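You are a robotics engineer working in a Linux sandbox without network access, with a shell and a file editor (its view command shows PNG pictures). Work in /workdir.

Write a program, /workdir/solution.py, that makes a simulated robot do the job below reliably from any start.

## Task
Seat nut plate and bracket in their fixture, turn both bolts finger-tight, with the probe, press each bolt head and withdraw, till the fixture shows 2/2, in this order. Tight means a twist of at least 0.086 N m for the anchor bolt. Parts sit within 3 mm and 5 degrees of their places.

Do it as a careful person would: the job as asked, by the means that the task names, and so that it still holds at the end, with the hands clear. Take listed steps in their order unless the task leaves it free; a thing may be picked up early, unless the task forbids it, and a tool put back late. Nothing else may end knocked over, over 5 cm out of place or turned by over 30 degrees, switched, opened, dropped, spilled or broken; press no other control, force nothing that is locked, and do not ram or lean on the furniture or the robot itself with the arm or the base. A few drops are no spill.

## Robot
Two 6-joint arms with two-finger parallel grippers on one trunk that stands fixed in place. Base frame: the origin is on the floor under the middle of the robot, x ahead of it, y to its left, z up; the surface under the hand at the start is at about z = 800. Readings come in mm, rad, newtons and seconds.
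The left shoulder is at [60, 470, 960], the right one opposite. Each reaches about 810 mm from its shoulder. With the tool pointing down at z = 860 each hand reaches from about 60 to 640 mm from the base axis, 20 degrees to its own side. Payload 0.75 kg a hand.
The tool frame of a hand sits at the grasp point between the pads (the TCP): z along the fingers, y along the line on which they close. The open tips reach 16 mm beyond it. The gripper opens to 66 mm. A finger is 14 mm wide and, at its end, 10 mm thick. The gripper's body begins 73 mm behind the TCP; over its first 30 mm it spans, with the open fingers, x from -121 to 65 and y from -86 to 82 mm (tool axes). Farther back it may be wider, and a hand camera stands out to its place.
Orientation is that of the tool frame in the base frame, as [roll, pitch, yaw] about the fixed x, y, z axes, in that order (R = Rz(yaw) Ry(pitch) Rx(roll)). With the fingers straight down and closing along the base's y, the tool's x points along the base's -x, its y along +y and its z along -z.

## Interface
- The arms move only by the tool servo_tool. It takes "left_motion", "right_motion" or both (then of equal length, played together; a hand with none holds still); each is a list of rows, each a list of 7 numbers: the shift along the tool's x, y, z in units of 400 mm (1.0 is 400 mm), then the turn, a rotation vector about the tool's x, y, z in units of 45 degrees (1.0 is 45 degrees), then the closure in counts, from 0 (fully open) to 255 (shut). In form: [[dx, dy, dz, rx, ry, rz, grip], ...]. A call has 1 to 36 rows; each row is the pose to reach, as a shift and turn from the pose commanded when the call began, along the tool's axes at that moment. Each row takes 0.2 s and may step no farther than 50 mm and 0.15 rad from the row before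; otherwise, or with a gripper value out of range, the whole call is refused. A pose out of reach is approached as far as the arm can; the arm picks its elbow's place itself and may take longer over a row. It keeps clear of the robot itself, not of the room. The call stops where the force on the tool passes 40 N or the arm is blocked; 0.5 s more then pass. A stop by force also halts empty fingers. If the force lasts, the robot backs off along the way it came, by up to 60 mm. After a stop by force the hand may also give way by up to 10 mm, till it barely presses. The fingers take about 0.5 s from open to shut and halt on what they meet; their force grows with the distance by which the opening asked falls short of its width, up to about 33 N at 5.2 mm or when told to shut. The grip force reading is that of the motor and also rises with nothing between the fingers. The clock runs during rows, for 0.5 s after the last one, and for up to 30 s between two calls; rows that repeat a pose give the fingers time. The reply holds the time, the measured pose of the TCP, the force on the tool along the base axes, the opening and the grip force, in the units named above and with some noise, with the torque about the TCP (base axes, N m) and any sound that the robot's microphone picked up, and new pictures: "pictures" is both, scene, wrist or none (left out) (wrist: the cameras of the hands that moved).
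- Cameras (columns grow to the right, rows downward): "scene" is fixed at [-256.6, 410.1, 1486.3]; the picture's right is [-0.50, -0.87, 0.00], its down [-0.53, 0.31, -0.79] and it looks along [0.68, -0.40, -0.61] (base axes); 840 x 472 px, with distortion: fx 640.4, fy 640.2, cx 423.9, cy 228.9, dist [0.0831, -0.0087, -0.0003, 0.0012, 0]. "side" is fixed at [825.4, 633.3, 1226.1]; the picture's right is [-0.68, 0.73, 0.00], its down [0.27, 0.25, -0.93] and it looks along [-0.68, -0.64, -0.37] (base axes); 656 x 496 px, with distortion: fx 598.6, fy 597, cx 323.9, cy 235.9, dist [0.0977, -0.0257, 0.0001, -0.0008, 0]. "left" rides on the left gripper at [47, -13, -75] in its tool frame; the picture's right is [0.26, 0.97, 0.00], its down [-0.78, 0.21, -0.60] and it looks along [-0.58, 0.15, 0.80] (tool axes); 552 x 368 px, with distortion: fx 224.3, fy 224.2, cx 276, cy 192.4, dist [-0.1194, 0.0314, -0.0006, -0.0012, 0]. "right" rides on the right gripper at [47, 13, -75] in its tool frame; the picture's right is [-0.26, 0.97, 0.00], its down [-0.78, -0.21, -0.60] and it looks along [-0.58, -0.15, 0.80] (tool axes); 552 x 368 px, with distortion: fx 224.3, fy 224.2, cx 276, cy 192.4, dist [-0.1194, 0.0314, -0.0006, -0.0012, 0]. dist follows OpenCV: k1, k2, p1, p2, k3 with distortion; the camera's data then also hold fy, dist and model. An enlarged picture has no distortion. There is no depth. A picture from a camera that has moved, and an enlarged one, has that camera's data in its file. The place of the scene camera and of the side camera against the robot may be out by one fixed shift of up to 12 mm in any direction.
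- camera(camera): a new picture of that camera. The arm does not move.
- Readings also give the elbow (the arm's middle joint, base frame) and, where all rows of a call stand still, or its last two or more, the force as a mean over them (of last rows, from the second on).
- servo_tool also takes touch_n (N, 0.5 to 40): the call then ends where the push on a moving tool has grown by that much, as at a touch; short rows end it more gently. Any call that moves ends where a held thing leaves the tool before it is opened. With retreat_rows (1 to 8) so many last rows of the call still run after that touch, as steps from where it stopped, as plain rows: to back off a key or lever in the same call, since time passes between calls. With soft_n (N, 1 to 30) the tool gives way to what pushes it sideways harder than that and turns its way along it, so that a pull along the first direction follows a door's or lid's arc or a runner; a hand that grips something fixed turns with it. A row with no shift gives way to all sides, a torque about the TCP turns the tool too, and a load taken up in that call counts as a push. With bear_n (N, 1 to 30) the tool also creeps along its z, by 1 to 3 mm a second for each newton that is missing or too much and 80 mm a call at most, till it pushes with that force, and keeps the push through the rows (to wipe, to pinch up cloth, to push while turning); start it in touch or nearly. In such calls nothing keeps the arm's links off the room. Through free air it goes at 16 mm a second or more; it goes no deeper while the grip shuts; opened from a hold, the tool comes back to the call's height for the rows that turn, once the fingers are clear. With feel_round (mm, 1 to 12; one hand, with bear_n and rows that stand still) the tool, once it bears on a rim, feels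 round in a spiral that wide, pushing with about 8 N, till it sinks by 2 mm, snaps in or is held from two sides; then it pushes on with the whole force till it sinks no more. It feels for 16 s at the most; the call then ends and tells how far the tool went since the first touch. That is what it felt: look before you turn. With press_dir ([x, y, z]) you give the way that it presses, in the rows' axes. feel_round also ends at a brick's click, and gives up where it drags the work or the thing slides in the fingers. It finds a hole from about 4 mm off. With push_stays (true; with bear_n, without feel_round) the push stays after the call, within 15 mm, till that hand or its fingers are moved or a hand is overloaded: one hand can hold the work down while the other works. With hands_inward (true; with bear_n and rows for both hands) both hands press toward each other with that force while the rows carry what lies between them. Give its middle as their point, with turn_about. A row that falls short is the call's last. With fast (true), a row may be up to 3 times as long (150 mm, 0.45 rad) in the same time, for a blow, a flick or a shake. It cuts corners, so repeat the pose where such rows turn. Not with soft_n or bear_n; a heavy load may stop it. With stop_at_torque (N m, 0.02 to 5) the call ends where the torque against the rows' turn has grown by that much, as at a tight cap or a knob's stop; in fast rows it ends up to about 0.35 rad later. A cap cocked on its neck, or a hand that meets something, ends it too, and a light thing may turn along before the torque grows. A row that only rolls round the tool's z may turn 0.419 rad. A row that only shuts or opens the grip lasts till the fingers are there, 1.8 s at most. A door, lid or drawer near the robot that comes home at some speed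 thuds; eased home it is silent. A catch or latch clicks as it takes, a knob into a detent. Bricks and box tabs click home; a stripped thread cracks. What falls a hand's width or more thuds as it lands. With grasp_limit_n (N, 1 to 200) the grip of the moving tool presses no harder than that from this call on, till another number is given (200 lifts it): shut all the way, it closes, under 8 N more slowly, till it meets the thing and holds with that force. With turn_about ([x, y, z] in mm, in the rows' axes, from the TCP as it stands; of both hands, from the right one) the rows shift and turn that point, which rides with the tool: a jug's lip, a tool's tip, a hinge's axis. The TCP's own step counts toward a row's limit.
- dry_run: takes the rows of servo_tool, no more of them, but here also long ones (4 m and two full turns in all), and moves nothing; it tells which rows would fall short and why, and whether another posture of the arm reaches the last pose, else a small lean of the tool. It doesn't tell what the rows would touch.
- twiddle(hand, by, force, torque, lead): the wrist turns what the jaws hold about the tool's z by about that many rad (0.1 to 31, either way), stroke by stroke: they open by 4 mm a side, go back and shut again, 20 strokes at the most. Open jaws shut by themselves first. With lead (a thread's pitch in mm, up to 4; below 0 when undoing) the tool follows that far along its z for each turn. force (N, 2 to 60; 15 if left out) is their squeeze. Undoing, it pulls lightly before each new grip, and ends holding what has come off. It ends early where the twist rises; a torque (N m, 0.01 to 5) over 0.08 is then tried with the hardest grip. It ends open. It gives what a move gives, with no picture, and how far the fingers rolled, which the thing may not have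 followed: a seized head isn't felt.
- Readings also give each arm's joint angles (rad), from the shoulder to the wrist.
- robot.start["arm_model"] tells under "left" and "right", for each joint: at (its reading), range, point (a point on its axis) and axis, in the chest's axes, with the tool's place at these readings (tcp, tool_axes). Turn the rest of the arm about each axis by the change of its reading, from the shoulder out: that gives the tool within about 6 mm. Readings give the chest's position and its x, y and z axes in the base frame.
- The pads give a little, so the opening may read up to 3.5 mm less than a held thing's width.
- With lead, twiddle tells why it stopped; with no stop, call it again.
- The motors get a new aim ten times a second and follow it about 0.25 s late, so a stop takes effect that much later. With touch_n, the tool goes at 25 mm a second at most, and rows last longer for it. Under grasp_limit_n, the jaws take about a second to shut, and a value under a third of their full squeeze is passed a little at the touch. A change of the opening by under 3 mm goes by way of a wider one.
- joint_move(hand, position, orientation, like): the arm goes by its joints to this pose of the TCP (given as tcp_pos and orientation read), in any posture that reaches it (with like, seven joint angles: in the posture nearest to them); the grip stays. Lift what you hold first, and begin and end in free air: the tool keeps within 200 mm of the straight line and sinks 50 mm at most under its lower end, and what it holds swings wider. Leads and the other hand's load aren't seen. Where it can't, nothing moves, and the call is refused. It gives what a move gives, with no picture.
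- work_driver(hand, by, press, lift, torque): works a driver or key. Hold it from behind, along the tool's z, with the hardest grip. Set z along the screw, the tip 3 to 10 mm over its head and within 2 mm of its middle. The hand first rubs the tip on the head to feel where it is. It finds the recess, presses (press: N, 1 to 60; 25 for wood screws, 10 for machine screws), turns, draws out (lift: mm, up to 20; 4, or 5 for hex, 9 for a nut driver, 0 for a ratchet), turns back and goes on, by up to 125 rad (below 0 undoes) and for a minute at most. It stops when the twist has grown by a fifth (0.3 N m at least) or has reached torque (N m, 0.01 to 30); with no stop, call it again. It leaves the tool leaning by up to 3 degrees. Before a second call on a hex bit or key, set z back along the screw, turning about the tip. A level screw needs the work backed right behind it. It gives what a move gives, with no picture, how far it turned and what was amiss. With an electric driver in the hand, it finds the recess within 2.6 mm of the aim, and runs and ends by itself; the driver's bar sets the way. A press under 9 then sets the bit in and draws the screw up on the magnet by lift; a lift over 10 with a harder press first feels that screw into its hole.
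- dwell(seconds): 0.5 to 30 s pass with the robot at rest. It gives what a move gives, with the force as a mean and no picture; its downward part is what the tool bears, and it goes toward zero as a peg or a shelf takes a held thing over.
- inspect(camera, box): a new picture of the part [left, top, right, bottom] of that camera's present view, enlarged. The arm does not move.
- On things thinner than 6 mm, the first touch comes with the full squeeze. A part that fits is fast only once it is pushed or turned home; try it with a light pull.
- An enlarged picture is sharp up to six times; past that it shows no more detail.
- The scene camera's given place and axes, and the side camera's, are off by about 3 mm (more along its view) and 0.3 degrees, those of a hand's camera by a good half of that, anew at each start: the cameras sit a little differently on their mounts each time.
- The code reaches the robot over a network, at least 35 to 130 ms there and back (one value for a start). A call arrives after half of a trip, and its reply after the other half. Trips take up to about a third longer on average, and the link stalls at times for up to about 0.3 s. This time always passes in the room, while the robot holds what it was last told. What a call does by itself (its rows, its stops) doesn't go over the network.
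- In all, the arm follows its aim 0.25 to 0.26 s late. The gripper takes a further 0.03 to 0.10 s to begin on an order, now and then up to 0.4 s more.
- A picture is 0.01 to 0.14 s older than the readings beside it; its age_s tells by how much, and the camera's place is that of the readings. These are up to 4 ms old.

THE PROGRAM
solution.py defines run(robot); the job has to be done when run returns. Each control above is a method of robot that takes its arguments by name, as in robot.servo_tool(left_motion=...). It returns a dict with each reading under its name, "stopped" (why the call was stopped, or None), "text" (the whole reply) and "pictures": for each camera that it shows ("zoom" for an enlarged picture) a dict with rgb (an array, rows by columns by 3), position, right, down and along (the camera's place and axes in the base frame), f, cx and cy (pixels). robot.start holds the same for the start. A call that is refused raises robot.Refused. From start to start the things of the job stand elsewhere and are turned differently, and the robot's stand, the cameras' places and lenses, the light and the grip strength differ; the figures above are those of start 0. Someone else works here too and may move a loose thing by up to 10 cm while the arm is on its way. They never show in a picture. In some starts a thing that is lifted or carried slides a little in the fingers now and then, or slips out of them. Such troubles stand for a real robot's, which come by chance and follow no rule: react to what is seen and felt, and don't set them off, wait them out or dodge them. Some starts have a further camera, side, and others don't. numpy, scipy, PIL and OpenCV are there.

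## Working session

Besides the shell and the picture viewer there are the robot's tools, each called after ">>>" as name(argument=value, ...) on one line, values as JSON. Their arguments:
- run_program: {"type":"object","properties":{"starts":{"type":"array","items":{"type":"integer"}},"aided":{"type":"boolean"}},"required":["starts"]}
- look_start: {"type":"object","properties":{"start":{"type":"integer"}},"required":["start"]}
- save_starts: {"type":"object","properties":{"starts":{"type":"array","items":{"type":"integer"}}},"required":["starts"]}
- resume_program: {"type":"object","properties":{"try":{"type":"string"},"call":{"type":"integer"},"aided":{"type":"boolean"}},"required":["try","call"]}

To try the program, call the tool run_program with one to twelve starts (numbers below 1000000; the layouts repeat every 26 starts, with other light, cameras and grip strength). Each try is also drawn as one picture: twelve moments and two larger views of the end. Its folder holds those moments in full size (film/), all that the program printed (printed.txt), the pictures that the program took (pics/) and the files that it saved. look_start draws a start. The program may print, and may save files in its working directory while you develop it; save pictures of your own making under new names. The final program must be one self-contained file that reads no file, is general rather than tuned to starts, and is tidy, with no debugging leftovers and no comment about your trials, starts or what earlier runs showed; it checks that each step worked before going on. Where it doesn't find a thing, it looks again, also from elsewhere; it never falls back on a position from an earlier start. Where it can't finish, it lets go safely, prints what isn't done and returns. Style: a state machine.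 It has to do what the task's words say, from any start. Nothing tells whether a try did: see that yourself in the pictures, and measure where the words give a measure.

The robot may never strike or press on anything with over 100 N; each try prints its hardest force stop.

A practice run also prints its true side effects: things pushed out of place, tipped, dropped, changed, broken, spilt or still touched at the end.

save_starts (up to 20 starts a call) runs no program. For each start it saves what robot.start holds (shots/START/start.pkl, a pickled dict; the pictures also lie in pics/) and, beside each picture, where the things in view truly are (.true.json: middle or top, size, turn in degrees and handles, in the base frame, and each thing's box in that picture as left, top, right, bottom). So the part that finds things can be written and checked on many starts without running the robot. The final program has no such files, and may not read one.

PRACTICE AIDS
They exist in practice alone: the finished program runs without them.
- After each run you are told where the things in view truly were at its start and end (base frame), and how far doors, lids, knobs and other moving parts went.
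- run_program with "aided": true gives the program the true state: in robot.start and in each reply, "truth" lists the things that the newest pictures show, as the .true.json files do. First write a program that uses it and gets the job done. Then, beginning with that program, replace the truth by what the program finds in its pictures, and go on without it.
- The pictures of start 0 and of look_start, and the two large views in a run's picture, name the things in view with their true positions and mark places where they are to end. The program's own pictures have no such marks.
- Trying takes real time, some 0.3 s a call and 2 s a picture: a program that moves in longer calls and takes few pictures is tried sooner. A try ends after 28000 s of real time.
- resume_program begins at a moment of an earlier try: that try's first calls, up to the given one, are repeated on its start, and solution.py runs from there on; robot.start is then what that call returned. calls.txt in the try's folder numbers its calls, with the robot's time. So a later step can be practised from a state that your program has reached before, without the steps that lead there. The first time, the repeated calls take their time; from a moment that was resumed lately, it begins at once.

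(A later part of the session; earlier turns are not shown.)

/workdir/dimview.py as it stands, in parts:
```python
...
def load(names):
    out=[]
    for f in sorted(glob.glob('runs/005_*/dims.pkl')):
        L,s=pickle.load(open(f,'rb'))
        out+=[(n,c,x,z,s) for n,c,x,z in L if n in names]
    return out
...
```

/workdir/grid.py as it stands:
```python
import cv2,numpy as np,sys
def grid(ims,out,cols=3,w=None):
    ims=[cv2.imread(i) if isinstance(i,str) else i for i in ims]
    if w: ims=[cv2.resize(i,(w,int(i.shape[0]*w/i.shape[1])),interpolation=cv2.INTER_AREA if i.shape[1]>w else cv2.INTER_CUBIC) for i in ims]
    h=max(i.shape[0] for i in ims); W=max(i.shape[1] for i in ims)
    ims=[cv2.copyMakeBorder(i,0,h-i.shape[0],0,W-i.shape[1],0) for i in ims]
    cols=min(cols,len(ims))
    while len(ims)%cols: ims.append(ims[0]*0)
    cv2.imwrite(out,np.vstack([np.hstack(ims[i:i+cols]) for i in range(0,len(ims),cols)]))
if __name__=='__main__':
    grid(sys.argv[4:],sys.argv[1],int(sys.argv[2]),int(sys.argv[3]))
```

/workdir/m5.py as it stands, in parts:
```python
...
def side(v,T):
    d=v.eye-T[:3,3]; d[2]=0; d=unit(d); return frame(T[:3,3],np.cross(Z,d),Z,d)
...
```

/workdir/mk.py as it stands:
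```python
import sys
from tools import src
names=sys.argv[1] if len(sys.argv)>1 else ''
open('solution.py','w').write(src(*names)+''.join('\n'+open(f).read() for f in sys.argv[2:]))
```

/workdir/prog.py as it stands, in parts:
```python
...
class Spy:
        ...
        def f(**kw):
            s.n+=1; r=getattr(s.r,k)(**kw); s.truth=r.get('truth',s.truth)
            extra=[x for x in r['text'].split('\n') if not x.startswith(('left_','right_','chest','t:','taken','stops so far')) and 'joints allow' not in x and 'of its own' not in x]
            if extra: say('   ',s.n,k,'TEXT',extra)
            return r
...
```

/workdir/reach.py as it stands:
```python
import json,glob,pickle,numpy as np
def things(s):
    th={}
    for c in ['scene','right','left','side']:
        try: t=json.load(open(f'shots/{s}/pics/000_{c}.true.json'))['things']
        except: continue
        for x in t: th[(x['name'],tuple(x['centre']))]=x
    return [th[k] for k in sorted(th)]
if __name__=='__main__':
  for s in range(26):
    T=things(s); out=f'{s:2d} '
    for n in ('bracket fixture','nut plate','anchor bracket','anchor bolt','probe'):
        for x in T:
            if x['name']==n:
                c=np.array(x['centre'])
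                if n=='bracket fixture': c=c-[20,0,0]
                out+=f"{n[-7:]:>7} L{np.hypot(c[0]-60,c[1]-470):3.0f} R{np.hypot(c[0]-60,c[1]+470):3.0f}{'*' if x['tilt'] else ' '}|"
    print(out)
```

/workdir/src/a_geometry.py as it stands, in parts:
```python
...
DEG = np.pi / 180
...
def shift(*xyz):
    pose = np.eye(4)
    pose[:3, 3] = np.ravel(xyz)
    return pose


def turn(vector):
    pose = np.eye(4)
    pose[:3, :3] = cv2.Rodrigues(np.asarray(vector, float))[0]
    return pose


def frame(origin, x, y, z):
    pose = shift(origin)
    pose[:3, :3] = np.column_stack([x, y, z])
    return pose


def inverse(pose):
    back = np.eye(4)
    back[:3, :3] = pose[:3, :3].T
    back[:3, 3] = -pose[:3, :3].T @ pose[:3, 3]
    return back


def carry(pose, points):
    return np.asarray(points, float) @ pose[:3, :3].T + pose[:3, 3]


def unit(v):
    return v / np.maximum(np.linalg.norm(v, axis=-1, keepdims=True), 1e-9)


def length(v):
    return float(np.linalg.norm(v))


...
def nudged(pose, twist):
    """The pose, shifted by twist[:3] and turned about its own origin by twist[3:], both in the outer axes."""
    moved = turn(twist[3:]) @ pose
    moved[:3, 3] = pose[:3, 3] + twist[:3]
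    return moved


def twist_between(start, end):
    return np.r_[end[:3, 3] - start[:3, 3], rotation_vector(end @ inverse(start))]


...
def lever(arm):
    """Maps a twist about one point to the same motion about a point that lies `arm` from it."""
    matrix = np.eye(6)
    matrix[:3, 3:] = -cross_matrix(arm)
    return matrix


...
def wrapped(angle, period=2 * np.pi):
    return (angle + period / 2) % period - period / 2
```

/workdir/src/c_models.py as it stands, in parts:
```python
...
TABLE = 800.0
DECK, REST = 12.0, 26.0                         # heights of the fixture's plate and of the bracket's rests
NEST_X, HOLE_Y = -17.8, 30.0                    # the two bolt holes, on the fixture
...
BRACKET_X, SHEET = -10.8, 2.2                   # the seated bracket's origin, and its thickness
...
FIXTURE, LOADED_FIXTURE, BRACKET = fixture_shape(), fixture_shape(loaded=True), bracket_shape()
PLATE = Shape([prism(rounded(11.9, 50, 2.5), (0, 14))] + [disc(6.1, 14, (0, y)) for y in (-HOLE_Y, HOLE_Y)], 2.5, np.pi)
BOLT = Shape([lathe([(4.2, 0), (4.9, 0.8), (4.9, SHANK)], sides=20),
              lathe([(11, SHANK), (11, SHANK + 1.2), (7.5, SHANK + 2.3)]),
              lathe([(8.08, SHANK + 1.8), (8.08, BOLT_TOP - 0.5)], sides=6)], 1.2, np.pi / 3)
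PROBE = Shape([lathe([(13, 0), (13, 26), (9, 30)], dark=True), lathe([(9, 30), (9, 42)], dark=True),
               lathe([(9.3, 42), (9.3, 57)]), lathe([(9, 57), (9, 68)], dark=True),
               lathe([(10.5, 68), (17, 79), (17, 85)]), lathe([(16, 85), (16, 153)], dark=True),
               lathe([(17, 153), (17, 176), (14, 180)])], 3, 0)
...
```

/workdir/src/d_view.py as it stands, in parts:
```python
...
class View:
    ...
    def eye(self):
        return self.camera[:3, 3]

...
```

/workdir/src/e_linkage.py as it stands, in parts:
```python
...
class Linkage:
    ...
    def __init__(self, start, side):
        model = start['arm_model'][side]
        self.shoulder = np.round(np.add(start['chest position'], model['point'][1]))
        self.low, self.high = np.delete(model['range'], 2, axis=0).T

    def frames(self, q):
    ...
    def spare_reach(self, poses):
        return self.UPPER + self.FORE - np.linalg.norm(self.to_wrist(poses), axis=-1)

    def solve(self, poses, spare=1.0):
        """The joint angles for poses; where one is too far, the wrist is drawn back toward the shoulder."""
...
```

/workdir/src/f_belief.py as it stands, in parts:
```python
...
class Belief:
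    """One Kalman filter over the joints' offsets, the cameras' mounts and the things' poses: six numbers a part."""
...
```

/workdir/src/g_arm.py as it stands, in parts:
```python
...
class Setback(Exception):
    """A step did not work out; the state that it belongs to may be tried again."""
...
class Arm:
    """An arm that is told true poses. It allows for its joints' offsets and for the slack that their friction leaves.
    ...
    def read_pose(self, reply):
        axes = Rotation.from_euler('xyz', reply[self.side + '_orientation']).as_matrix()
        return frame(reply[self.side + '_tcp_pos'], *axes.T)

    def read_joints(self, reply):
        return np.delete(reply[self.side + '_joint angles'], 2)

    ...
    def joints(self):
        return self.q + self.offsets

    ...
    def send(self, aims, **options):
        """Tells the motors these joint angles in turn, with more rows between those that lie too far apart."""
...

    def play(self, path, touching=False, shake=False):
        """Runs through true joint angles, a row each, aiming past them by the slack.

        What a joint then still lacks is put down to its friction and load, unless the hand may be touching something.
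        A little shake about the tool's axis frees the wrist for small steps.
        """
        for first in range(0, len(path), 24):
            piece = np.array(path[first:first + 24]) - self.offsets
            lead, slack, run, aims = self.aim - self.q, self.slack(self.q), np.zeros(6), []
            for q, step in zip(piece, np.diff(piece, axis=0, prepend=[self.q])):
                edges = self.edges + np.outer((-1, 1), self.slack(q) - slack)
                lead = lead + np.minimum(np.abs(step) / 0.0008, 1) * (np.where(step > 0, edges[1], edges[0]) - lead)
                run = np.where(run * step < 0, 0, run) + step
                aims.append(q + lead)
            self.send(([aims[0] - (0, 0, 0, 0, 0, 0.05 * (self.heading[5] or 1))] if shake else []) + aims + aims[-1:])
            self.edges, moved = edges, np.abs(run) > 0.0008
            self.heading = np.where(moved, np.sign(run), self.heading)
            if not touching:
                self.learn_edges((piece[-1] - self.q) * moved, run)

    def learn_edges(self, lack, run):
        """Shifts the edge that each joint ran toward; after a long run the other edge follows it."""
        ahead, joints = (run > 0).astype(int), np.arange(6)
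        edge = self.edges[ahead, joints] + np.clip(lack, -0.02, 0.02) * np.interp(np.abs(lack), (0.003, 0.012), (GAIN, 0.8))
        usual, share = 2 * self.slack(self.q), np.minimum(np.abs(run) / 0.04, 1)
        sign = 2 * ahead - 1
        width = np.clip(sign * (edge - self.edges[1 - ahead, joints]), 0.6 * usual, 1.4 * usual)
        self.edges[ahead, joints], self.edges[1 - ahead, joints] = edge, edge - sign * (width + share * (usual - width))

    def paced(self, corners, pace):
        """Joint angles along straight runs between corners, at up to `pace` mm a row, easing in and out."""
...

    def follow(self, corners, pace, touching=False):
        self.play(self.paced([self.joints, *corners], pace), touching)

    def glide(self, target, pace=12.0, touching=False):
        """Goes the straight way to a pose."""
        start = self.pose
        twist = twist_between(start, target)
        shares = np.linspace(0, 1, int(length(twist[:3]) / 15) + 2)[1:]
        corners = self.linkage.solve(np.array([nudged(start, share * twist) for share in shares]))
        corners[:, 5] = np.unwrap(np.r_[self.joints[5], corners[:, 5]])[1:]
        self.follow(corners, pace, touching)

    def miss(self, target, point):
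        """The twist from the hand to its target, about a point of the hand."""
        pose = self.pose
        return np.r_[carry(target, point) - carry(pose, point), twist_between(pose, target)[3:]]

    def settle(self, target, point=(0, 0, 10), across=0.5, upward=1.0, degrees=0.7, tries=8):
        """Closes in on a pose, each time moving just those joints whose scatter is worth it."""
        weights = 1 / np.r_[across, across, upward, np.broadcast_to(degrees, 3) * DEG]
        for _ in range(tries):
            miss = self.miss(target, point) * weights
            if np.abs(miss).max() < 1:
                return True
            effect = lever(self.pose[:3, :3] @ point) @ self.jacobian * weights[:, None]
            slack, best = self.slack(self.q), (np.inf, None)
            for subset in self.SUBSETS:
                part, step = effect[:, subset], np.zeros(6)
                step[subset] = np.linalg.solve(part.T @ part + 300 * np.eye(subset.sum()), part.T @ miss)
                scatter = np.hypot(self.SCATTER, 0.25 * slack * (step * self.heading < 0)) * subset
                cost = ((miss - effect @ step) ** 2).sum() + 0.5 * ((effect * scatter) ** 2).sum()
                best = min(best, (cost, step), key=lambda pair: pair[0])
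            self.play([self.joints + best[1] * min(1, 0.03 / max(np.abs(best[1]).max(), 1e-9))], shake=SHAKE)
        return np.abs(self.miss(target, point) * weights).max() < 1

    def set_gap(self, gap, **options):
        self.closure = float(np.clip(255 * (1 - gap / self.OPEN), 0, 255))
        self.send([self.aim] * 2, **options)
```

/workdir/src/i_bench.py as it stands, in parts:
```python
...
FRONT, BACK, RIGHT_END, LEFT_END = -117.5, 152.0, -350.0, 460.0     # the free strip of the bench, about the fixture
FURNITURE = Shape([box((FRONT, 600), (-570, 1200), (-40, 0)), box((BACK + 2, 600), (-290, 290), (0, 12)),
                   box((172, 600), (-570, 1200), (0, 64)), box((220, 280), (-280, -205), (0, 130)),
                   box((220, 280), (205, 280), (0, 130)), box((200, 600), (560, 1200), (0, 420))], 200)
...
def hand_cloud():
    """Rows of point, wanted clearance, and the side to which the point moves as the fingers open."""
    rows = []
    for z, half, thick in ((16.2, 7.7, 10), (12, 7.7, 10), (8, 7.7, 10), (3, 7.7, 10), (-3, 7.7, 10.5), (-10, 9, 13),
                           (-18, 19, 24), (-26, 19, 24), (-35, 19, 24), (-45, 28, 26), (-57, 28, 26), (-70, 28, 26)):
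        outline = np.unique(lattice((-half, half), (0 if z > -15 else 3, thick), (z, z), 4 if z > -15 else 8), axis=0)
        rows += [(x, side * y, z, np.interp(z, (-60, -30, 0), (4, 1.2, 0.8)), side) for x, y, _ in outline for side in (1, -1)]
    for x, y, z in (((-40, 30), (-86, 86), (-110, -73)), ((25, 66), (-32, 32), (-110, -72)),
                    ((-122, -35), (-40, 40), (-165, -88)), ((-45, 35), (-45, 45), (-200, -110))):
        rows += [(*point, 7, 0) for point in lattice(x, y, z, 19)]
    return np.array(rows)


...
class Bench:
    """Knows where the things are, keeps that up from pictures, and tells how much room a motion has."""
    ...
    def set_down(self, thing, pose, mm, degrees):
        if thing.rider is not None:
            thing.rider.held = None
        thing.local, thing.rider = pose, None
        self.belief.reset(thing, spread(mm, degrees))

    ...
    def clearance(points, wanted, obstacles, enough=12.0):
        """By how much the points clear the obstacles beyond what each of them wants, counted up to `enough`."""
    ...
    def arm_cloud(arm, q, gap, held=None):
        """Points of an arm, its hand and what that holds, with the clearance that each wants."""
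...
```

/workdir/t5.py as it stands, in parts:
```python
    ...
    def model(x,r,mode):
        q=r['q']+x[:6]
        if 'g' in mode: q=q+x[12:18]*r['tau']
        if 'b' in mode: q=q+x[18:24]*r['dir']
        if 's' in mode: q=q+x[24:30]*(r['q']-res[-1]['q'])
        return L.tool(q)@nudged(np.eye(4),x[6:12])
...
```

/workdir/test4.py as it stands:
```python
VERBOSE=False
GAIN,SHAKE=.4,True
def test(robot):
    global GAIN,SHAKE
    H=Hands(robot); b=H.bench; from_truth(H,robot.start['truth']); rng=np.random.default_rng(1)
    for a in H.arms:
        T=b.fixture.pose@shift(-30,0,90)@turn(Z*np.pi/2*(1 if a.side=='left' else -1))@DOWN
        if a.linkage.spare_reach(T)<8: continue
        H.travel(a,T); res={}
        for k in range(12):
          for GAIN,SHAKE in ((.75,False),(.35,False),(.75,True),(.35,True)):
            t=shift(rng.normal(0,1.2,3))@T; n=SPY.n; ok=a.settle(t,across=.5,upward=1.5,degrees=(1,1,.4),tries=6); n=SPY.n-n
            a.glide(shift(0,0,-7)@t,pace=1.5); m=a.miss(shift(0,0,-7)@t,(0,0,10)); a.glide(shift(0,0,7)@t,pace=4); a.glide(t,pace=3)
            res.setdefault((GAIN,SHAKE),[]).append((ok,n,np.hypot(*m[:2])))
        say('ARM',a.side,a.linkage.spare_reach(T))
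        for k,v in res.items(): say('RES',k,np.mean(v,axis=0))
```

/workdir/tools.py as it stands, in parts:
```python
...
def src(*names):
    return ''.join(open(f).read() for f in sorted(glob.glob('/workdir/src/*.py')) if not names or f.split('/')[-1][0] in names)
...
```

>>> run_program(starts=[11], aided=true)

```text
start 11: the program ran to its end; ended at 6 s after 3 calls; force stops 0; side effects: none; picture: runs/027_start11/film.png
truly, at the start (base frame, mm): nut plate middle [255.0, 17.0, 807.0], turned 107.0 degrees; anchor bracket middle [398.0, 307.0, 819.0], turned -83.0 degrees; anchor bolt middle [445.0, -277.0, 813.0], turned -70.0 degrees; anchor bolt middle [292.0, -317.0, 813.0], turned -22.0 degrees; probe middle [458.0, 94.0, 890.0], turned -78.0 degrees; bracket fixture middle [358.0, -10.0, 844.0], turned -90.0 degrees; bolt block middle [305.0, -200.0, 811.0], turned -90.0 degrees; left nest clamp middle [605.0, 231.0, 882.0], turned to 0.0 degrees (shut 0.0, open 100.0); alignment pin middle [545.0, 300.0, 827.0], turned -70.0 degrees; alignment pin middle [545.0, 335.0, 827.0], turned -90.0 degrees; right nest clamp middle [605.0, -251.0, 882.0], turned to 0.0 degrees (shut 0.0, open 100.0); flange bolt middle [545.0, 415.0, 826.0], turned -44.0 degrees; seat pan middle [629.0, -10.0, 843.0], turned -90.0 degrees; right bench drawer middle [390.0, -50.0, 677.0], slid to 0.0 (shut 0.0, open 330.0); flange bolt middle [580.0, 415.0, 826.0], turned 25.0 degrees; shop rag middle [373.0, -442.0, 801.0]
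truly, at the end (base frame, mm): nut plate middle [255.0, 17.0, 807.0], turned 107.0 degrees; anchor bracket middle [398.0, 307.0, 819.0], turned -83.0 degrees; anchor bolt middle [445.0, -277.0, 813.0], turned -70.0 degrees; anchor bolt middle [292.0, -317.0, 813.0], turned -22.0 degrees; probe middle [458.0, 94.0, 890.0], turned -78.0 degrees; bracket fixture middle [358.0, -10.0, 844.0], turned -90.0 degrees; shop rag middle [373.0, -442.0, 801.0]; left nest clamp middle [605.0, 231.0, 882.0], turned to 0.0 degrees (shut 0.0, open 100.0); alignment pin middle [545.0, 300.0, 827.0], turned -70.0 degrees; bolt block middle [305.0, -200.0, 811.0], turned -90.0 degrees; alignment pin middle [545.0, 335.0, 827.0], turned -90.0 degrees; seat pan middle [629.0, -10.0, 843.0], turned -90.0 degrees; flange bolt middle [545.0, 415.0, 826.0], turned -44.0 degrees; right nest clamp middle [605.0, -251.0, 882.0], turned to 0.0 degrees (shut 0.0, open 100.0); flange bolt middle [580.0, 415.0, 826.0], turned 25.0 degrees
truly, parts that move: left nest clamp turns from 0 (shut) to 100 (open) degrees: 0 at the start, 0 to 0 on the way, 0 at the end; right nest clamp turns from 0 (shut) to 100 (open) degrees: 0 at the start, 0 to 0 on the way, 0 at the end; right bench drawer slides from 0 (shut) to 330 (open) mm: 0 at the start, 0 to 0 on the way, 0 at the end
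EXC
```

```bash
cd /workdir && grep -v settle runs/027_start11/log.txt | cut -c1-200 | tail -22
```

```text
                                        ~~~~~~~^^^^^^^^^^^^^^^^^^^^
    self.play([self.joints + best[1] * min(1, 0.03 / max(np.abs(best[1]).max(), 1e-9))], shake=SHAKE)
    ~~~~~~~~~^^^^^^^^^^^^^^^^^^^^^^^^^^^^^^^^^^^^^^^^^^^^^^^^^^^^^^^^^^^^^^^^^^^^^^^^^^^^^^^^^^^^^^^^
  File "solution.py", line 1206, in play
    try: _play(a,path,*p,**k)
         ~~~~~^^^^^^^^^^^^^^^
  File "solution.py", line 677, in play
    self.send(([aims[0] - (0, 0, 0, 0, 0, 0.05 * (self.heading[5] or 1))] if shake else []) + aims + aims[-1:])
    ~~~~~~~~~^^^^^^^^^^^^^^^^^^^^^^^^^^^^^^^^^^^^^^^^^^^^^^^^^^^^^^^^^^^^^^^^^^^^^^^^^^^^^^^^^^^^^^^^^^^^^^^^^^
  File "solution.py", line 657, in send
    reply = self.note(self.robot.servo_tool(**{self.side + '_motion': rows}, **options))
                      ~~~~~~~~~~~~~~~~~~~~~^^^^^^^^^^^^^^^^^^^^^^^^^^^^^^^^^^^^^^^^^^^^
  File "solution.py", line 1166, in f
    s.n+=1; r=getattr(s.r,k)(**kw); s.truth=r.get('truth',s.truth)
              ~~~~~~~~~~~~~~^^^^^^
    return self._answer()
           ~~~~~~~~~~~~^^
Refused: row 10 steps farther than a row can; nothing moved
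```

```bash
cd /workdir && head -12 runs/027_start11/log.txt | cut -c1-200; cut -c1-400 runs/027_start11/calls.txt | head; python - <<'EOF'
from tools import src
import pickle
exec(src(*'abcdefg'))
class R: pass
r=R(); r.start=pickle.load(open('shots/11/start.pkl','rb'))
for side in('left','right'):
    a=Arm(r,side,Belief()); print(a.q,a.read_joints(r.start),a.linkage.solve(a.read_pose(r.start)))
EOF
```

```text
    2 servo_tool TEXT ['left hand out of reach, approached as far as the arm can: row 5 (row 5: joint 5 at its end (1 is at the shoulder); short by 11.0 mm and 0.052 rad)']
Traceback (most recent call last):
  File "solution.py", line 1201, in run
    try: test(SPY)
         ~~~~^^^^^
  File "solution.py", line 1223, in test
    t=shift(rng.normal(0,1.2,3))@T; n=SPY.n; ok=a.settle(t,across=.5,upward=1.5,degrees=(1,1,.4),tries=6); n=SPY.n-n
                                                ~~~~~~~~^^^^^^^^^^^^^^^^^^^^^^^^^^^^^^^^^^^^^^^^^^^^^^^^^
  File "solution.py", line 1187, in settle
    n=SPY.n; m0=a.miss(target,point); r=_settle(a,target,point,**k); say('   ',SPY.n,'settle',SPY.n-n,tw(m0),'->',tw(a.miss(target,point)),'z %.1f'%a.pose[2,3],'F',a.force); return r
                                        ~~~~~~~^^^^^^^^^^^^^^^^^^^^
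  File "solution.py", line 736, in settle
1 3.1 s servo_tool
2 5.5 s servo_tool
[ 0.10810546 -0.64358419  2.48570891 -0.26918519  2.264733    0.49368158] [0.892 0.222 1.319 0.    1.613 0.89 ] [-8.92992798e-01  2.22568150e-01  1.31843254e+00  1.19861216e-03
  1.61323188e+00 -8.92319790e-01]
[1.04571425 0.20990747 1.25468615 0.00220851 1.69192703 1.04525337] [1.045 0.209 1.255 0.002 1.693 1.045] [1.04587501 0.2097408  1.25498884 0.00198668 1.6914057  1.04564019]
```

```bash
cd /workdir && python - <<'EOF'
import pickle,numpy as np
st=pickle.load(open('shots/11/start.pkl','rb'))
for s in('left','right'): m=st['arm_model'][s]; print(s,np.round(m['axis'],2).tolist(),m['range'])
def sub(path,old,new,count=1):
    s=open(path).read(); assert old in s,(path,old); open(path,'w').write(s.replace(old,new,count))
sub('src/e_linkage.py','''        self.low, self.high = np.delete(model['range'], 2, axis=0).T
''','''        mirror = np.sign(model['axis'][0][2])
        self.senses = np.array([mirror, 1, 1, mirror, 1, mirror])
        self.low, self.high = np.sort(np.delete(model['range'], 2, axis=0).T * self.senses, axis=0)
''')
sub('src/g_arm.py',"np.delete(reply[self.side + '_joint angles'], 2)","np.delete(reply[self.side + '_joint angles'], 2) * self.linkage.senses")
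from tools import src
exec(src(*'abcdefg'))
class R: pass
for k in (0,11,5):
  r=R(); r.start=pickle.load(open(f'shots/{k}/start.pkl','rb'))
  for side in('left','right'):
    a=Arm(r,side,Belief()); print(((a.q-a.linkage.solve(a.read_pose(r.start)))*1e3).round(1))
EOF
python mk.py abcdefghijl prog.py test4.py
```

```text
left [[0.0, 0.0, -1.0], [0.78, 0.63, 0.0], [0.0, 0.0, 0.0], [0.78, 0.63, 0.0], [-0.63, 0.78, -0.03], [0.78, 0.63, -0.0], [0.01, -0.01, 1.0]] [[-3.05433, 3.05433], [-1.81514, 1.22173], [0.0, 0.0], [0.03491, 3.10669], [-3.05433, 3.05433], [-1.8326, 2.19911], [-3.05433, 3.05433]]
right [[0.0, 0.0, 1.0], [-0.87, 0.5, 0.0], [0.0, 0.0, 0.0], [-0.87, 0.5, 0.0], [0.5, 0.86, 0.11], [-0.87, 0.5, 0.0], [-0.01, -0.01, -1.0]] [[-3.05433, 3.05433], [-1.81514, 1.22173], [0.0, 0.0], [0.03491, 3.10669], [-3.05433, 3.05433], [-1.8326, 2.19911], [-3.05433, 3.05433]]
[ 0.   0.2 -0.3 -0.1  0.5 -0.3]
[-0.3  3.4 -6.6  1.   4.2  0.4]
[ 0.5 -0.3  0.4 -0.9 -0.4  1.4]
[-0.2  0.2 -0.3  0.2  0.5 -0.4]
[ 0.8  0.  -0.  -1.2  0.1  0.6]
[-0.4  1.  -1.6  0.8  1.4 -1. ]
```

>>> run_program(starts=[11], aided=true)

```text
start 11: the program ran to its end; ended at 989 s after 717 calls; force stops 0; side effects: none; picture: runs/028_start11/film.png
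truly, at the start (base frame, mm): nut plate middle [255.0, 17.0, 807.0], turned 107.0 degrees; anchor bracket middle [398.0, 307.0, 819.0], turned -83.0 degrees; anchor bolt middle [445.0, -277.0, 813.0], turned -70.0 degrees; anchor bolt middle [292.0, -317.0, 813.0], turned -22.0 degrees; probe middle [458.0, 94.0, 890.0], turned -78.0 degrees; bracket fixture middle [358.0, -10.0, 844.0], turned -90.0 degrees; bolt block middle [305.0, -200.0, 811.0], turned -90.0 degrees; left nest clamp middle [605.0, 231.0, 882.0], turned to 0.0 degrees (shut 0.0, open 100.0); alignment pin middle [545.0, 300.0, 827.0], turned -70.0 degrees; alignment pin middle [545.0, 335.0, 827.0], turned -90.0 degrees; right nest clamp middle [605.0, -251.0, 882.0], turned to 0.0 degrees (shut 0.0, open 100.0); flange bolt middle [545.0, 415.0, 826.0], turned -44.0 degrees; seat pan middle [629.0, -10.0, 843.0], turned -90.0 degrees; right bench drawer middle [390.0, -50.0, 677.0], slid to 0.0 (shut 0.0, open 330.0); flange bolt middle [580.0, 415.0, 826.0], turned 25.0 degrees; shop rag middle [373.0, -442.0, 801.0]
truly, at the end (base frame, mm): nut plate middle [255.0, 17.0, 807.0], turned 107.0 degrees; anchor bracket middle [398.0, 307.0, 819.0], turned -83.0 degrees; anchor bolt middle [445.0, -277.0, 813.0], turned -70.0 degrees; anchor bolt middle [292.0, -317.0, 813.0], turned -22.0 degrees; probe middle [458.0, 94.0, 890.0], turned -78.0 degrees; bracket fixture middle [358.0, -10.0, 844.0], turned -90.0 degrees; bolt block middle [305.0, -200.0, 811.0], turned -90.0 degrees; seat pan middle [629.0, -10.0, 843.0], turned -90.0 degrees; right nest clamp middle [605.0, -251.0, 882.0], turned to 0.0 degrees (shut 0.0, open 100.0); flange bolt middle [545.0, 460.0, 826.0], turned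 -67.0 degrees; flange bolt middle [545.0, 505.0, 826.0], turned -90.0 degrees; left nest clamp middle [605.0, 231.0, 882.0], turned to 0.0 degrees (shut 0.0, open 100.0); flange bolt middle [545.0, 415.0, 826.0], turned -44.0 degrees; alignment pin middle [545.0, 300.0, 827.0], turned -70.0 degrees; flange bolt middle [580.0, 460.0, 826.0], turned 2.0 degrees; flange bolt middle [580.0, 505.0, 826.0], turned -21.0 degrees
truly, parts that move: left nest clamp turns from 0 (shut) to 100 (open) degrees: 0 at the start, 0 to 0 on the way, 0 at the end; right nest clamp turns from 0 (shut) to 100 (open) degrees: 0 at the start, 0 to 0 on the way, 0 at the end; right bench drawer slides from 0 (shut) to 330 (open) mm: 0 at the start, 0 to 0 on the way, 0 at the end
```

```bash
cd /workdir && grep -v settle runs/028_start11/log.txt | cut -c1-200 | tail -22
```

```text
ARM left 41.0083496235427
RES (0.75, False) [0.67 3.92 0.92]
RES (0.35, False) [0.75 4.17 0.73]
RES (0.75, True) [0.33 5.42 1.01]
RES (0.35, True) [0.5  4.83 0.67]
ARM right 57.902840138759416
RES (0.75, False) [0.42 4.58 0.9 ]
RES (0.35, False) [1.   3.67 0.96]
RES (0.75, True) [0.58 3.67 0.91]
RES (0.35, True) [0.33 5.17 1.15]
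```

```bash
cd /workdir && python - <<'EOF'
def sub(path,old,new,count=1):
    s=open(path).read(); assert old in s,(path,old); open(path,'w').write(s.replace(old,new,count))
g='src/g_arm.py'
sub(g,", shake=False):","):"); sub(g,"        A little shake about the tool's axis frees the wrist for small steps.\n","")
sub(g,"self.send(([aims[0] - (0, 0, 0, 0, 0, 0.05 * (self.heading[5] or 1))] if shake else []) + aims + aims[-1:])","self.send(aims + aims[-1:])")
sub(g,"(GAIN, 0.8)","(0.35, 0.8)"); sub(g,", shake=SHAKE)",")")
s=open(g).read(); i=s.index('    def follow(')
s=s[:i]+'''    def follow(self, corners, pace, touching=False):
        self.play(self.paced([self.joints, *corners], pace), touching)
        if not touching and length(self.miss(self.linkage.tool(corners[-1]), (0, 0, 0))[:3]) > 20:
            raise Setback(f'the {self.side} arm is held up')

    def glide(self, target, pace=12.0, touching=False):
        """Goes the straight way to a pose."""
        start = self.pose
        twist = twist_between(start, target)
        shares = np.linspace(0, 1, int(length(twist[:3]) / 15) + 2)[1:]
        corners = self.linkage.solve(np.array([nudged(start, share * twist) for share in shares]))
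        corners[:, 5] = np.unwrap(np.r_[self.joints[5], corners[:, 5]])[1:]
        self.follow(corners, pace, touching)

    def miss(self, target, point):
        """The twist from the hand to its target, about a point of the hand."""
        pose = self.pose
        return np.r_[carry(target, point) - carry(pose, point), twist_between(pose, target)[3:]]

    def settle(self, target, point=(0, 0, 10), across=0.6, upward=1.0, degrees=1.0, tries=6):
        """Closes in on a pose, each time moving just those joints whose scatter is worth it."""
        weights, edges = 1 / np.r_[across, across, upward, np.broadcast_to(degrees, 3) * DEG], self.edges.copy()
        for _ in range(tries):
            miss = self.miss(target, point) * weights
            if np.abs(miss).max() < 1:
                return
            if (self.jacobian @ (self.edges - edges).mean(axis=0))[2] < -5 and miss[2] * upward < -2:
                self.edges = edges
                raise Setback(f'the {self.side} hand rests on something')
            effect = lever(self.pose[:3, :3] @ point) @ self.jacobian * weights[:, None]
            slack, best = self.slack(self.q), (np.inf, None)
            for subset in self.SUBSETS:
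                part, step = effect[:, subset], np.zeros(6)
                step[subset] = np.linalg.solve(part.T @ part + 300 * np.eye(subset.sum()), part.T @ miss)
                scatter = np.hypot(self.SCATTER, 0.25 * slack * (step * self.heading < 0)) * subset
                cost = ((miss - effect @ step) ** 2).sum() + 0.5 * ((effect * scatter) ** 2).sum()
                best = min(best, (cost, step), key=lambda pair: pair[0])
            self.play([self.joints + best[1] * min(1, 0.03 / max(np.abs(best[1]).max(), 1e-9))])

    def circle(self, point, radius):
        """Swings a point of the hand round its aim in a level circle, from the wrist so that the push stays the same."""
        ease = np.array([0.25, 0.02, 0.05, 1, 1, 0])
        effect = (lever(self.pose[:3, :3] @ point) @ self.jacobian)[:3] * ease
        angles = np.linspace(0, 3 * np.pi, 26)
        radii = radius * np.clip(np.minimum(angles, angles[::-1]) / 1.8, 0, 1)
        ways = np.column_stack([radii * np.cos(angles), radii * np.sin(angles), 0 * angles])
        steps = np.linalg.solve(effect @ effect.T + np.diag([0, 0, 30]), ways.T).T @ effect * ease
        self.send(list(self.aim + steps[1:]) + [self.aim])

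    def roll(self, angle, **options):
        """Turns the last joint alone to this true angle."""
        aim = np.r_[self.aim[:5], angle - self.offsets[5]]
        self.send([aim] * 3, **options)

    def set_gap(self, gap):
        self.closure = float(np.clip(255 * (1 - gap / self.OPEN), 0, 255))
        self.send([self.aim] * 2)
'''
open(g,'w').write(s)
sub('src/i_bench.py',"(4, 1.2, 0.8)","(4, 2, 1.8)")
EOF
cat > src/j_planner.py <<'EOF'


# ---------------------------------------------------------------- choosing grasps and ways

DOWN = np.diag([-1.0, 1.0, -1.0, 1.0])
LEANS = np.arange(-8, 9) * 8 * DEG
BOLT_ON_TIP, BOLT_HEAD_UP, BOLT_HEAD_DOWN, BOLT_ON_HEAD = np.array([0, 68, 112, 180]) * DEG
STANCES = {BOLT: (BOLT_ON_TIP, BOLT_HEAD_UP, BOLT_HEAD_DOWN, BOLT_ON_HEAD), PROBE: (0, 88.5 * DEG)}

# where the pads go, how far behind the fingers' ends, the width there, a cost, the room for each finger on letting go
SPOTS = {PLATE: [((0, y, 8.5), 5, 23.8, abs(y) / 6, 3.5) for y in (0, -12, 12)],
         BRACKET: [((29.5, y, 25), 4, 3, abs(y) / 6, 3) for y in (0, -12, 12)],
         BOLT: [((0, 0, 23.2), 3.5, 16, 0, 3.5), ((0, 0, 17), 4.5, 22, 2, 3)],
         PROBE: [((0, 0, 140), 6, 32, 0, 5), ((0, 0, 110), 6, 32, 1.5, 5)]}


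class Grasp:
    """The tool's pose in a thing's frame, the thing's width there, and the room that each finger gets on letting go."""

    def __init__(self, hold, width, cost, release):
        self.hold, self.width, self.cost, self.release = hold, width, cost, release


class Leg:
    """One pick and place: which arm, which grasp and opening, where the thing goes, and whether it only stops there."""

    def __init__(self, cost=np.inf, arm=None, grasp=None, opening=None, goal=None):
        self.cost, self.arm, self.grasp, self.opening, self.goal, self.relay = cost, arm, grasp, opening, goal, False


def grasps_on(shape, pose):
    """The ways to grip a thing that lies so: the fingers close level, and the tool may lean about that line."""
    axis = pose[:3, 2]
    if shape in (PLATE, BRACKET):
        closings = [pose[:3, 0], -pose[:3, 0]]
    elif abs(axis[2]) > np.cos(25 * DEG):
        closings = [pose[:3, :3] @ (np.cos(a), np.sin(a), 0) for a in np.arange(0, 360, 30) * DEG]
    else:
        closings = [unit(np.cross(Z, axis)), unit(np.cross(axis, Z))]
    found, back = [], inverse(pose)
    for closing, lean in itertools.product(closings, LEANS):
        approach = turn(closing * lean)[:3, :3] @ unit(closing[2] * closing - Z)
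        axes = np.cross(closing, approach), closing, approach
        for point, depth, *rest in SPOTS[shape]:
            found.append(Grasp(back @ frame(carry(pose, point), *axes) @ shift(0, 0, depth - 16.2), *rest))
    return found


def turned_copies(shape, pose):
    """The poses in which a thing serves equally well."""
    count = {PLATE: 2, BRACKET: 1}.get(shape, 24)
    return np.array([pose @ turn(Z * 2 * np.pi * k / count) for k in range(count)])


def resting(shape, x, y, heading=0.0, tilt=0.0, level=TABLE):
    """A thing's pose on the bench, its middle at x, y and its z tilted toward the heading."""
    pose = turn(Z * heading) @ turn(Y * tilt)
    middle = carry(pose, shape.middle)
    return shift(x - middle[0], y - middle[1], level - carry(pose, shape.corners)[:, 2].min()) @ pose


def tilt_of(pose):
    return float(np.arccos(np.clip(pose[2, 2], -1, 1)))


def heading_of(pose):
    """Where a tilted thing's z points, or an upright one's x."""
    return float(np.arctan2(*pose[1::-1, 2 if 20 * DEG < tilt_of(pose) < 160 * DEG else 0]))


class Planner:
    EXTRA_LEG = 5.0
    CORNERS = np.array([(x, y, z) for x, y, z in ((66, 32, -72), (-122, 40, -88), (30, 86, -73), (-40, 86, -73))
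                        for y in (y, -y)])

    def __init__(self, bench, arms):
        self.bench, self.arms = bench, arms

    def strain(self, arm, tools, upright=1.0):
        """How ill these poses suit an arm: by their lean, its stretch and its joints' ends. Out of reach is infinite."""
        linkage = arm.linkage
        q = linkage.solve(tools) - arm.offsets
        spare = np.minimum(linkage.spare_reach(tools), linkage.spare_reach(shift(0, 0, 25) @ tools))
        lean = np.arccos(np.clip(-tools[..., 2, 2], -1, 1))
        lowest = (tools[..., 2, :3] @ self.CORNERS.T).min(axis=-1) + tools[..., 2, 3]
        cost = upright * (lean / 0.45) ** 2 + (np.maximum(75 - spare, 0) / 42) ** 2 + (q[..., 5] / 2.4) ** 4 + (q[..., 3] / 1.5) ** 2
        unfit = (spare < 10) | (q[..., 4] < 0.3) | ((q < linkage.low + 0.15) | (q > linkage.high - 0.15)).any(axis=-1)
        return np.where(unfit | (lowest < TABLE + 7), np.inf, cost)

    def room(self, arm, q, gap, obstacles, held=None, enough=12.0):
        return self.bench.clearance(*self.bench.arm_cloud(arm, q, gap, held), obstacles, enough)

    def tightness(self, arm, tool, gap, obstacles):
        """A cost for the little room that a hand has at a pose, above it, and on its way back from it."""
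        least = np.inf
        for pose in (tool, tool @ shift(0, 0, -18), tool @ shift(0, 0, -45), shift(0, 0, 25) @ tool):
            points, wanted = self.bench.arm_cloud(arm, arm.linkage.solve(pose), gap)
            if self.bench.clearance(points, wanted, obstacles, 0.1) < 0:
                return np.inf
            high = points[:, 2] > tool[2, 3] - 4
            least = min(least, self.bench.clearance(points[high], wanted[high], obstacles, 8))
        return ((8 - least) / 5) ** 2

    def opening(self, arm, shape, pose, grasp, obstacles):
        """How wide to open for a grasp, and what it costs."""
        tool = pose @ grasp.hold
        points, _ = self.bench.arm_cloud(arm, arm.linkage.solve(tool), grasp.width + 3.5)
        if self.bench.clearance(points, np.full(len(points), 1.0), [(shape, pose)], 0.1) < 0:
            return np.inf, None
        for room, cost in ((8, 0), (4, 1.5)):
            cost += self.tightness(arm, tool, grasp.width + 2 * room, obstacles)
            if cost < np.inf:
                return cost, grasp.width + 2 * room
        return np.inf, None

    def best_end(self, arm, grasp, goals, obstacles, bound=np.inf, extra=0.0):
        """The goal, of several, at which this grasp costs least, and that cost."""
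        tools = goals @ grasp.hold
        costs, best = self.strain(arm, tools) + extra, (bound, None)
        for index in np.argsort(costs)[:24]:
            if costs[index] >= best[0]:
                break
            cost = costs[index] + self.tightness(arm, tools[index], grasp.width + 2 * grasp.release, obstacles)
            if cost < best[0]:
                best = cost, goals[index]
        return best

    def direct(self, thing, pose, goals, extra=0.0, ignore=(), bound=40.0):
        """The cheapest single pick and place from a pose to any of the goals."""
        grasps, obstacles = grasps_on(thing.shape, pose), self.bench.obstacles([thing, *ignore])
        holds, options = np.array([grasp.hold for grasp in grasps]), []
        for arm in self.arms:
            starts = self.strain(arm, pose @ holds) + [grasp.cost for grasp in grasps]
            starts += 0.1 * np.abs(arm.linkage.solve(pose @ holds) - arm.joints).max(axis=1)
            for index in np.flatnonzero(starts < bound):
                end = (self.strain(arm, goals @ holds[index]) + extra).min()
                options.append((starts[index] + end, starts[index], arm, grasps[index]))
        best = Leg(bound)
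        for least, start, arm, grasp in sorted(options, key=lambda option: option[0]):
            if least >= best.cost:
                break
            cost, opening = self.opening(arm, thing.shape, pose, grasp, obstacles)
            if least + cost < best.cost:
                end, goal = self.best_end(arm, grasp, goals, obstacles, best.cost - start - cost, extra)
                if goal is not None:
                    best = Leg(start + cost + end, arm, grasp, opening, goal)
        return best if best.arm else Leg()

    def free_places(self, thing, tilt):
        """Poses in which a thing can rest on the bench, clear of the others and of the bench's edge."""
        shape, fixture = thing.shape, self.bench.fixture.pose
        obstacles = [pair for pair in self.bench.obstacles([thing]) if pair[0] is not FURNITURE]
        count = 1 if tilt == 0 and shape in STANCES else 12
        stances = [resting(shape, 0, 0, 2 * np.pi * k / count, tilt) for k in range(count)]
        places, margin = [], 30 if shape in STANCES else 12
        for x, y, stance in itertools.product(range(-70, 111, 36), range(-300, 441, 40), stances):
            pose = shift(*carry(fixture, (x, y, 0))[:2], 0) @ stance
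            cloud = carry(pose, shape.cloud)
            depth = carry(inverse(fixture), cloud)[:, 0]
            if FRONT + margin < depth.min() and depth.max() < BACK - margin:
                if self.bench.clearance(cloud, np.full(len(cloud), margin), obstacles, 0.1) > 0:
                    places += [pose @ turn(Z * k * np.pi / 6) for k in range(12 // count)]
        return np.array(places).reshape(-1, 4, 4)

    def onward_costs(self, shape, places, goals):
        """For each place, a low estimate of the cost of going on from there to the goals, or to a better stance."""
        grasps = grasps_on(shape, places[0])
        holds, best = np.array([grasp.hold for grasp in grasps]), np.full(len(places), np.inf)
        for arm in self.arms:
            if goals is None:
                ends = self.strain(arm, (places @ inverse(places[0]) @ self.righted(places[0]))[:, None] @ holds) + self.EXTRA_LEG
            else:
                ends = self.strain(arm, goals[:, None] @ holds).min(axis=0)
            best = np.minimum(best, (self.strain(arm, places[:, None] @ holds) + ends + [g.cost for g in grasps]).min(axis=1))
        return best

    @staticmethod
    def righted(pose):
        """A bolt that lies head down, tipped over its flange to lie head up."""
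        return resting(BOLT, *carry(pose, BOLT.middle)[:2], heading_of(pose), BOLT_HEAD_UP)

    def relay(self, thing, goals, tilt, bound):
        """The first leg of a way to the goals by a stop on the bench in this stance."""
        places = self.free_places(thing, tilt)
        if not len(places):
            return Leg()
        final = tilt < 90 * DEG
        onward = self.onward_costs(thing.shape, places, goals if final else None) + self.EXTRA_LEG
        for _ in range(12):
            leg = self.direct(thing, thing.pose, places, onward, bound=bound)
            if leg.arm is None:
                break
            index = int(np.abs(places - leg.goal).sum(axis=(1, 2)).argmin())
            cost = self.direct(thing, leg.goal, goals if final else self.righted(leg.goal)[None]).cost
            cost += self.EXTRA_LEG * (1 if final else 2)
            if cost < onward[index] + 2:
                leg.relay = True
                return leg
            alike = (np.linalg.norm(places[:, :3, 3] - leg.goal[:3, 3], axis=1) < 45) & (places[:, :3, 2] @ leg.goal[:3, 2] > 0.8)
            onward[alike] = np.maximum(onward[alike], min(cost, onward[index] + 6))
            onward[index] = cost
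        return Leg()

    def next_leg(self, thing, goals):
        """The next pick and place toward the goals: straight there, or to a stop from where the way is better."""
        best = self.direct(thing, thing.pose, goals)
        for tilt in STANCES[BOLT][:3] if thing.shape is BOLT else (0,):
            if best.cost > self.EXTRA_LEG + 3 and tilt <= max(tilt_of(thing.pose) + 10 * DEG, BOLT_HEAD_UP):
                best = min(best, self.relay(thing, goals, tilt, min(best.cost, 60)), key=lambda leg: leg.cost)
        return best

    def route(self, arm, target):
        """Joint angles along a way to a pose: straight, as low as has room, and drawn in toward the shoulder if need be."""
        linkage, obstacles = arm.linkage, self.bench.obstacles()
        margin = 11.0 if arm.held else 24.0
        first, last = arm.joints, linkage.solve(target, spare=3)
        ends = linkage.tool(first), linkage.tool(last)

        def room(q):
            return self.room(arm, q, arm.gap, obstacles, arm.held, margin)

        def raised(index, height, pull):
            pose = linkage.tool(first + shares[index] * (last - first))
            spot = ends[0][:3, 3] + shares[index] * (ends[1][:3, 3] - ends[0][:3, 3])
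            inward = unit((linkage.shoulder - spot) * [1, 1, 0]) * pull * min(1, 4 * shares[index], 4 - 4 * shares[index])
            q = linkage.solve(shift(spot + inward + Z * height - pose[:3, 3]) @ pose, spare=8)
            rolled = first[5] + shares[index] * (last[5] - first[5])
            return np.r_[q[:5], np.clip(rolled + wrapped(q[5] - rolled), -2.97, 2.97)]

        at_ends = room(first), room(last)
        if at_ends[1] < -1:
            raise Setback(f'the {arm.side} arm has no room where it is to go')
        way = max(length(ends[1][:3, 3] - ends[0][:3, 3]), 130 * np.abs(last - first)[3:].max())
        shares = np.linspace(0, 1, int(way / 14) + 2)
        wanted = np.minimum(margin, np.minimum(at_ends[0] + 0.3 * way * shares, at_ends[1] + 0.3 * way * (1 - shares))) - 1
        best = (-np.inf, None)
        for pull in (0, 70, 150):
            heights = np.zeros(len(shares))
            for index in range(1, len(shares) - 1):
                while heights[index] < 260 and room(raised(index, heights[index], pull)) < wanted[index]:
                    heights[index] += 7 + 0.25 * heights[index]
            heights = np.minimum(np.maximum.accumulate(heights), np.maximum.accumulate(heights[::-1])[::-1])
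            heights = np.max([np.pad(heights, 2)[k:k + len(heights)] for k in range(5)], axis=0)
            path = [raised(index, height, pull) for index, height in enumerate(heights)]
            lack = min(room(q) - want for q, want in zip(path, wanted))
            best = max(best, (lack, path + [last]), key=lambda pair: pair[0])
            if lack > -2:
                break
        if best[0] < 3 - margin:
            raise Setback(f'the {arm.side} arm has no free way')
        return best[1]
EOF
cat > plantest.py <<'EOF'
import pickle,time,sys
from tools import src
from reach import things
exec(src(*'abcdefghij'))
np.set_printoptions(linewidth=200,suppress=True,precision=0)
class R: pass
def world(s):
    r=R(); r.start=pickle.load(open(f'shots/{s}/start.pkl','rb')); be=Belief(); b=Bench(be); arms=[Arm(r,k,be) for k in('left','right')]
    bolts=iter(b.bolts)
    for x in things(s):
        t={'bracket fixture':b.fixture,'nut plate':b.plate,'anchor bracket':b.bracket,'probe':b.probe,'bolt block':b.block}.get(x['name']) or (next(bolts,None) if x['name']=='anchor bolt' else None)
        if t:
            tilt=x.get('tilt',0)*DEG if t.shape in STANCES else 0
            if t is b.probe: tilt=0
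            b.set_down(t,resting(t.shape,*x['centre'][:2],(x['yaw']+90)*DEG,tilt if tilt>.5 else 0),1,1)
    b.set_down(b.holder,b.fixture.pose@shift(57.5,-190,0),1,.3)
    return b,Planner(b,arms)
if __name__=='__main__':
  for s in map(int,sys.argv[1:]):
    b,P=world(s); F=b.fixture.pose; out=[]; t0=time.time()
    for t,rel in ((b.plate,shift(NEST_X,0,DECK)),(b.bracket,shift(BRACKET_X,0,REST+9.5)),(b.bolts[0],shift(NEST_X,30,REST-2)),(b.bolts[1],shift(NEST_X,-30,REST-2)),(b.probe,shift(NEST_X,30,38)),(b.probe,shift(NEST_X,-30,38))):
        if not t.found: out.append(t.name+' unseen'); continue
        o=t.name[:7]+':'
        for k in range(4):
            leg=P.next_leg(t,turned_copies(t.shape,F@rel))
            if leg.arm is None: o+=' NONE'; break
            ln=lambda T:np.degrees(np.arccos(np.clip(-T[2,2],-1,1)))
            o+=' %s%.0f(%d/%d w%d)'%(leg.arm.side[0],leg.cost,round(ln(t.pose@leg.grasp.hold)),round(ln(leg.goal@leg.grasp.hold)),leg.grasp.width)
            if leg.relay: o+='>%d@%d,%d'%(round(tilt_of(leg.goal)/DEG),*(leg.goal[:2,3]-F[:2,3]))
            if leg.relay or t is not b.probe: t.local=leg.goal
            if not leg.relay: break
        if t is b.bracket: t.local=F@shift(BRACKET_X,0,REST)
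        out.append(o)
    print(s,'%.0fs'%(time.time()-t0),' | '.join(out),flush=True)
EOF
(python plantest.py 0 1 2 3 4 5 6 7 8 9 10 11 12 > /tmp/p1.txt 2>&1 & python plantest.py 13 14 15 16 17 18 19 20 21 22 23 24 25 > /tmp/p2.txt 2>&1; wait); cat /tmp/p1.txt /tmp/p2.txt
```

```text
0 32s nut pla: l0(0/0 w23) | bracket: NONE | first b: NONE | second : r5(24/24 w22) | probe: l2(0/0 w32) | probe: l2(0/0 w32)
1 10s nut pla: l2(8/8 w23) | bracket: NONE | first b: l0(8/8 w16) | second : r6(24/24 w22) | probe: r3(24/24 w32) | probe: r2(8/8 w32)
2 10s nut pla: l1(8/8 w23) | bracket: NONE | first b: r5(24/24 w22) | second : r1(8/8 w16) | probe: r3(16/16 w32) | probe: r2(8/8 w32)
3 1s nut pla: l3(0/0 w23) | bracket: l3(0/0 w3) | first b: l1(8/8 w16) | second : r1(8/8 w16) | probe: l2(8/8 w32) | probe: l2(8/8 w32)
4 1s nut pla: l0(0/0 w23) | bracket: l3(0/0 w3) | first b: l0(0/0 w16) | second : l1(8/8 w16) | probe: l4(24/24 w32) | probe: r4(24/24 w32)
5 122s nut pla: NONE | bracket: NONE | first b: NONE | second : r1(8/8 w16) | probe: l2(0/0 w32) | probe: l2(8/8 w32)
6 9s nut pla: l1(8/8 w23) | bracket: NONE | first b: l0(8/8 w16) | second : r3(8/8 w16) | probe: r6(40/40 w32) | probe: r4(24/24 w32)
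7 8s nut pla: l2(8/8 w23) | bracket: NONE | first b: r1(0/0 w16) | second : r5(24/24 w22) | probe: r2(8/8 w32) | probe: r2(8/8 w32)
8 5s nut pla: NONE | bracket: l3(0/0 w3) | first b: r9(32/32 w22) | second : l3(8/8 w16) | probe: l6(40/40 w32) | probe: r5(40/40 w32)
9 1s nut pla: l1(0/0 w23) | bracket: l3(0/0 w3) | first b: l3(8/8 w16) | second : l0(0/0 w16) | probe: r6(32/32 w32) | probe: r4(24/24 w32)
10 1s nut pla: l0(0/0 w23) | bracket: l3(0/0 w3) | first b: l0(0/0 w16) | second : l0(8/8 w16) | probe: l3(16/16 w32) | probe: l3(16/16 w32)
11 1s nut pla: l1(8/8 w23) | bracket: l4(0/0 w3) | first b: r1(8/8 w16) | second : r0(0/0 w16) | probe: l2(8/8 w32) | probe: l3(16/16 w32)
12 2s nut pla: l1(8/8 w23) | bracket: l5(0/0 w3) | first b: r0(8/8 w16) | second : r5(24/24 w22) | probe: r3(16/16 w32) | probe: r2(8/8 w32)
13 13s nut pla: l5(8/8 w23) | bracket: NONE | first b: NONE | second : r3(8/8 w16) | probe: r4(24/24 w32) | probe: r3(16/16 w32)
14 4s nut pla: l0(0/0 w23) | bracket: l3(0/0 w3) | first b: l0(0/0 w16) | second : NONE | probe: l2(16/16 w32) | probe: l2(16/16 w32)
15 5s nut pla: l7(0/0 w23)>0@-70,180 r0(0/0 w23) | bracket: r4(0/0 w3) | first b: r0(0/0 w16) | second : NONE | probe: r2(0/0 w32) | probe: r2(0/0 w32)
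16 7s nut pla: r3(8/8 w23) | bracket: l10(16/16 w3)>0@-70,220 r4(0/0 w3) | first b: r0(0/0 w16) | second : r3(8/8 w16) | probe: r2(0/0 w32) | probe: r2(0/0 w32)
17 15s nut pla: NONE | bracket: NONE | first b: l12(48/48 w22) | second : r1(8/8 w16) | probe: r3(16/16 w32) | probe: r2(16/16 w32)
18 1s nut pla: l0(0/0 w23) | bracket: l3(0/0 w3) | first b: l0(0/0 w16) | second : r0(8/8 w16) | probe: r4(24/24 w32) | probe: r2(16/16 w32)
19 7s nut pla: r5(8/8 w23) | bracket: NONE | first b: r0(0/0 w16) | second : r1(8/8 w16) | probe: r2(0/0 w32) | probe: r2(0/0 w32)
20 10s nut pla: r2(8/8 w23) | bracket: NONE | first b: r0(0/0 w16) | second : r0(0/0 w16) | probe: r2(0/0 w32) | probe: r2(0/0 w32)
21 1s nut pla: l0(0/0 w23) | bracket: l2(0/0 w3) | first b: r6(24/24 w22) | second : l0(0/0 w16) | probe: r6(40/40 w32) | probe: r4(24/24 w32)
22 1s nut pla: l2(0/0 w23) | bracket: l2(0/0 w3) | first b: l0(8/8 w16) | second : r5(24/24 w22) | probe: l3(16/16 w32) | probe: l3(16/16 w32)
23 4s nut pla: l0(0/0 w23) | bracket: l3(0/0 w3) | first b: l0(0/0 w16) | second : NONE | probe: r6(40/40 w32) | probe: r4(24/24 w32)
24 11s nut pla: l1(8/8 w23) | bracket: NONE | first b: r6(24/24 w22) | second : r3(8/8 w16) | probe: l3(16/16 w32) | probe: l4(24/24 w32)
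25 20s nut pla: l1(8/8 w23) | bracket: NONE | first b: l8(32/32 w22) | second : l8(24/24 w22) | probe: l2(8/8 w32) | probe: l2(8/8 w32)
```

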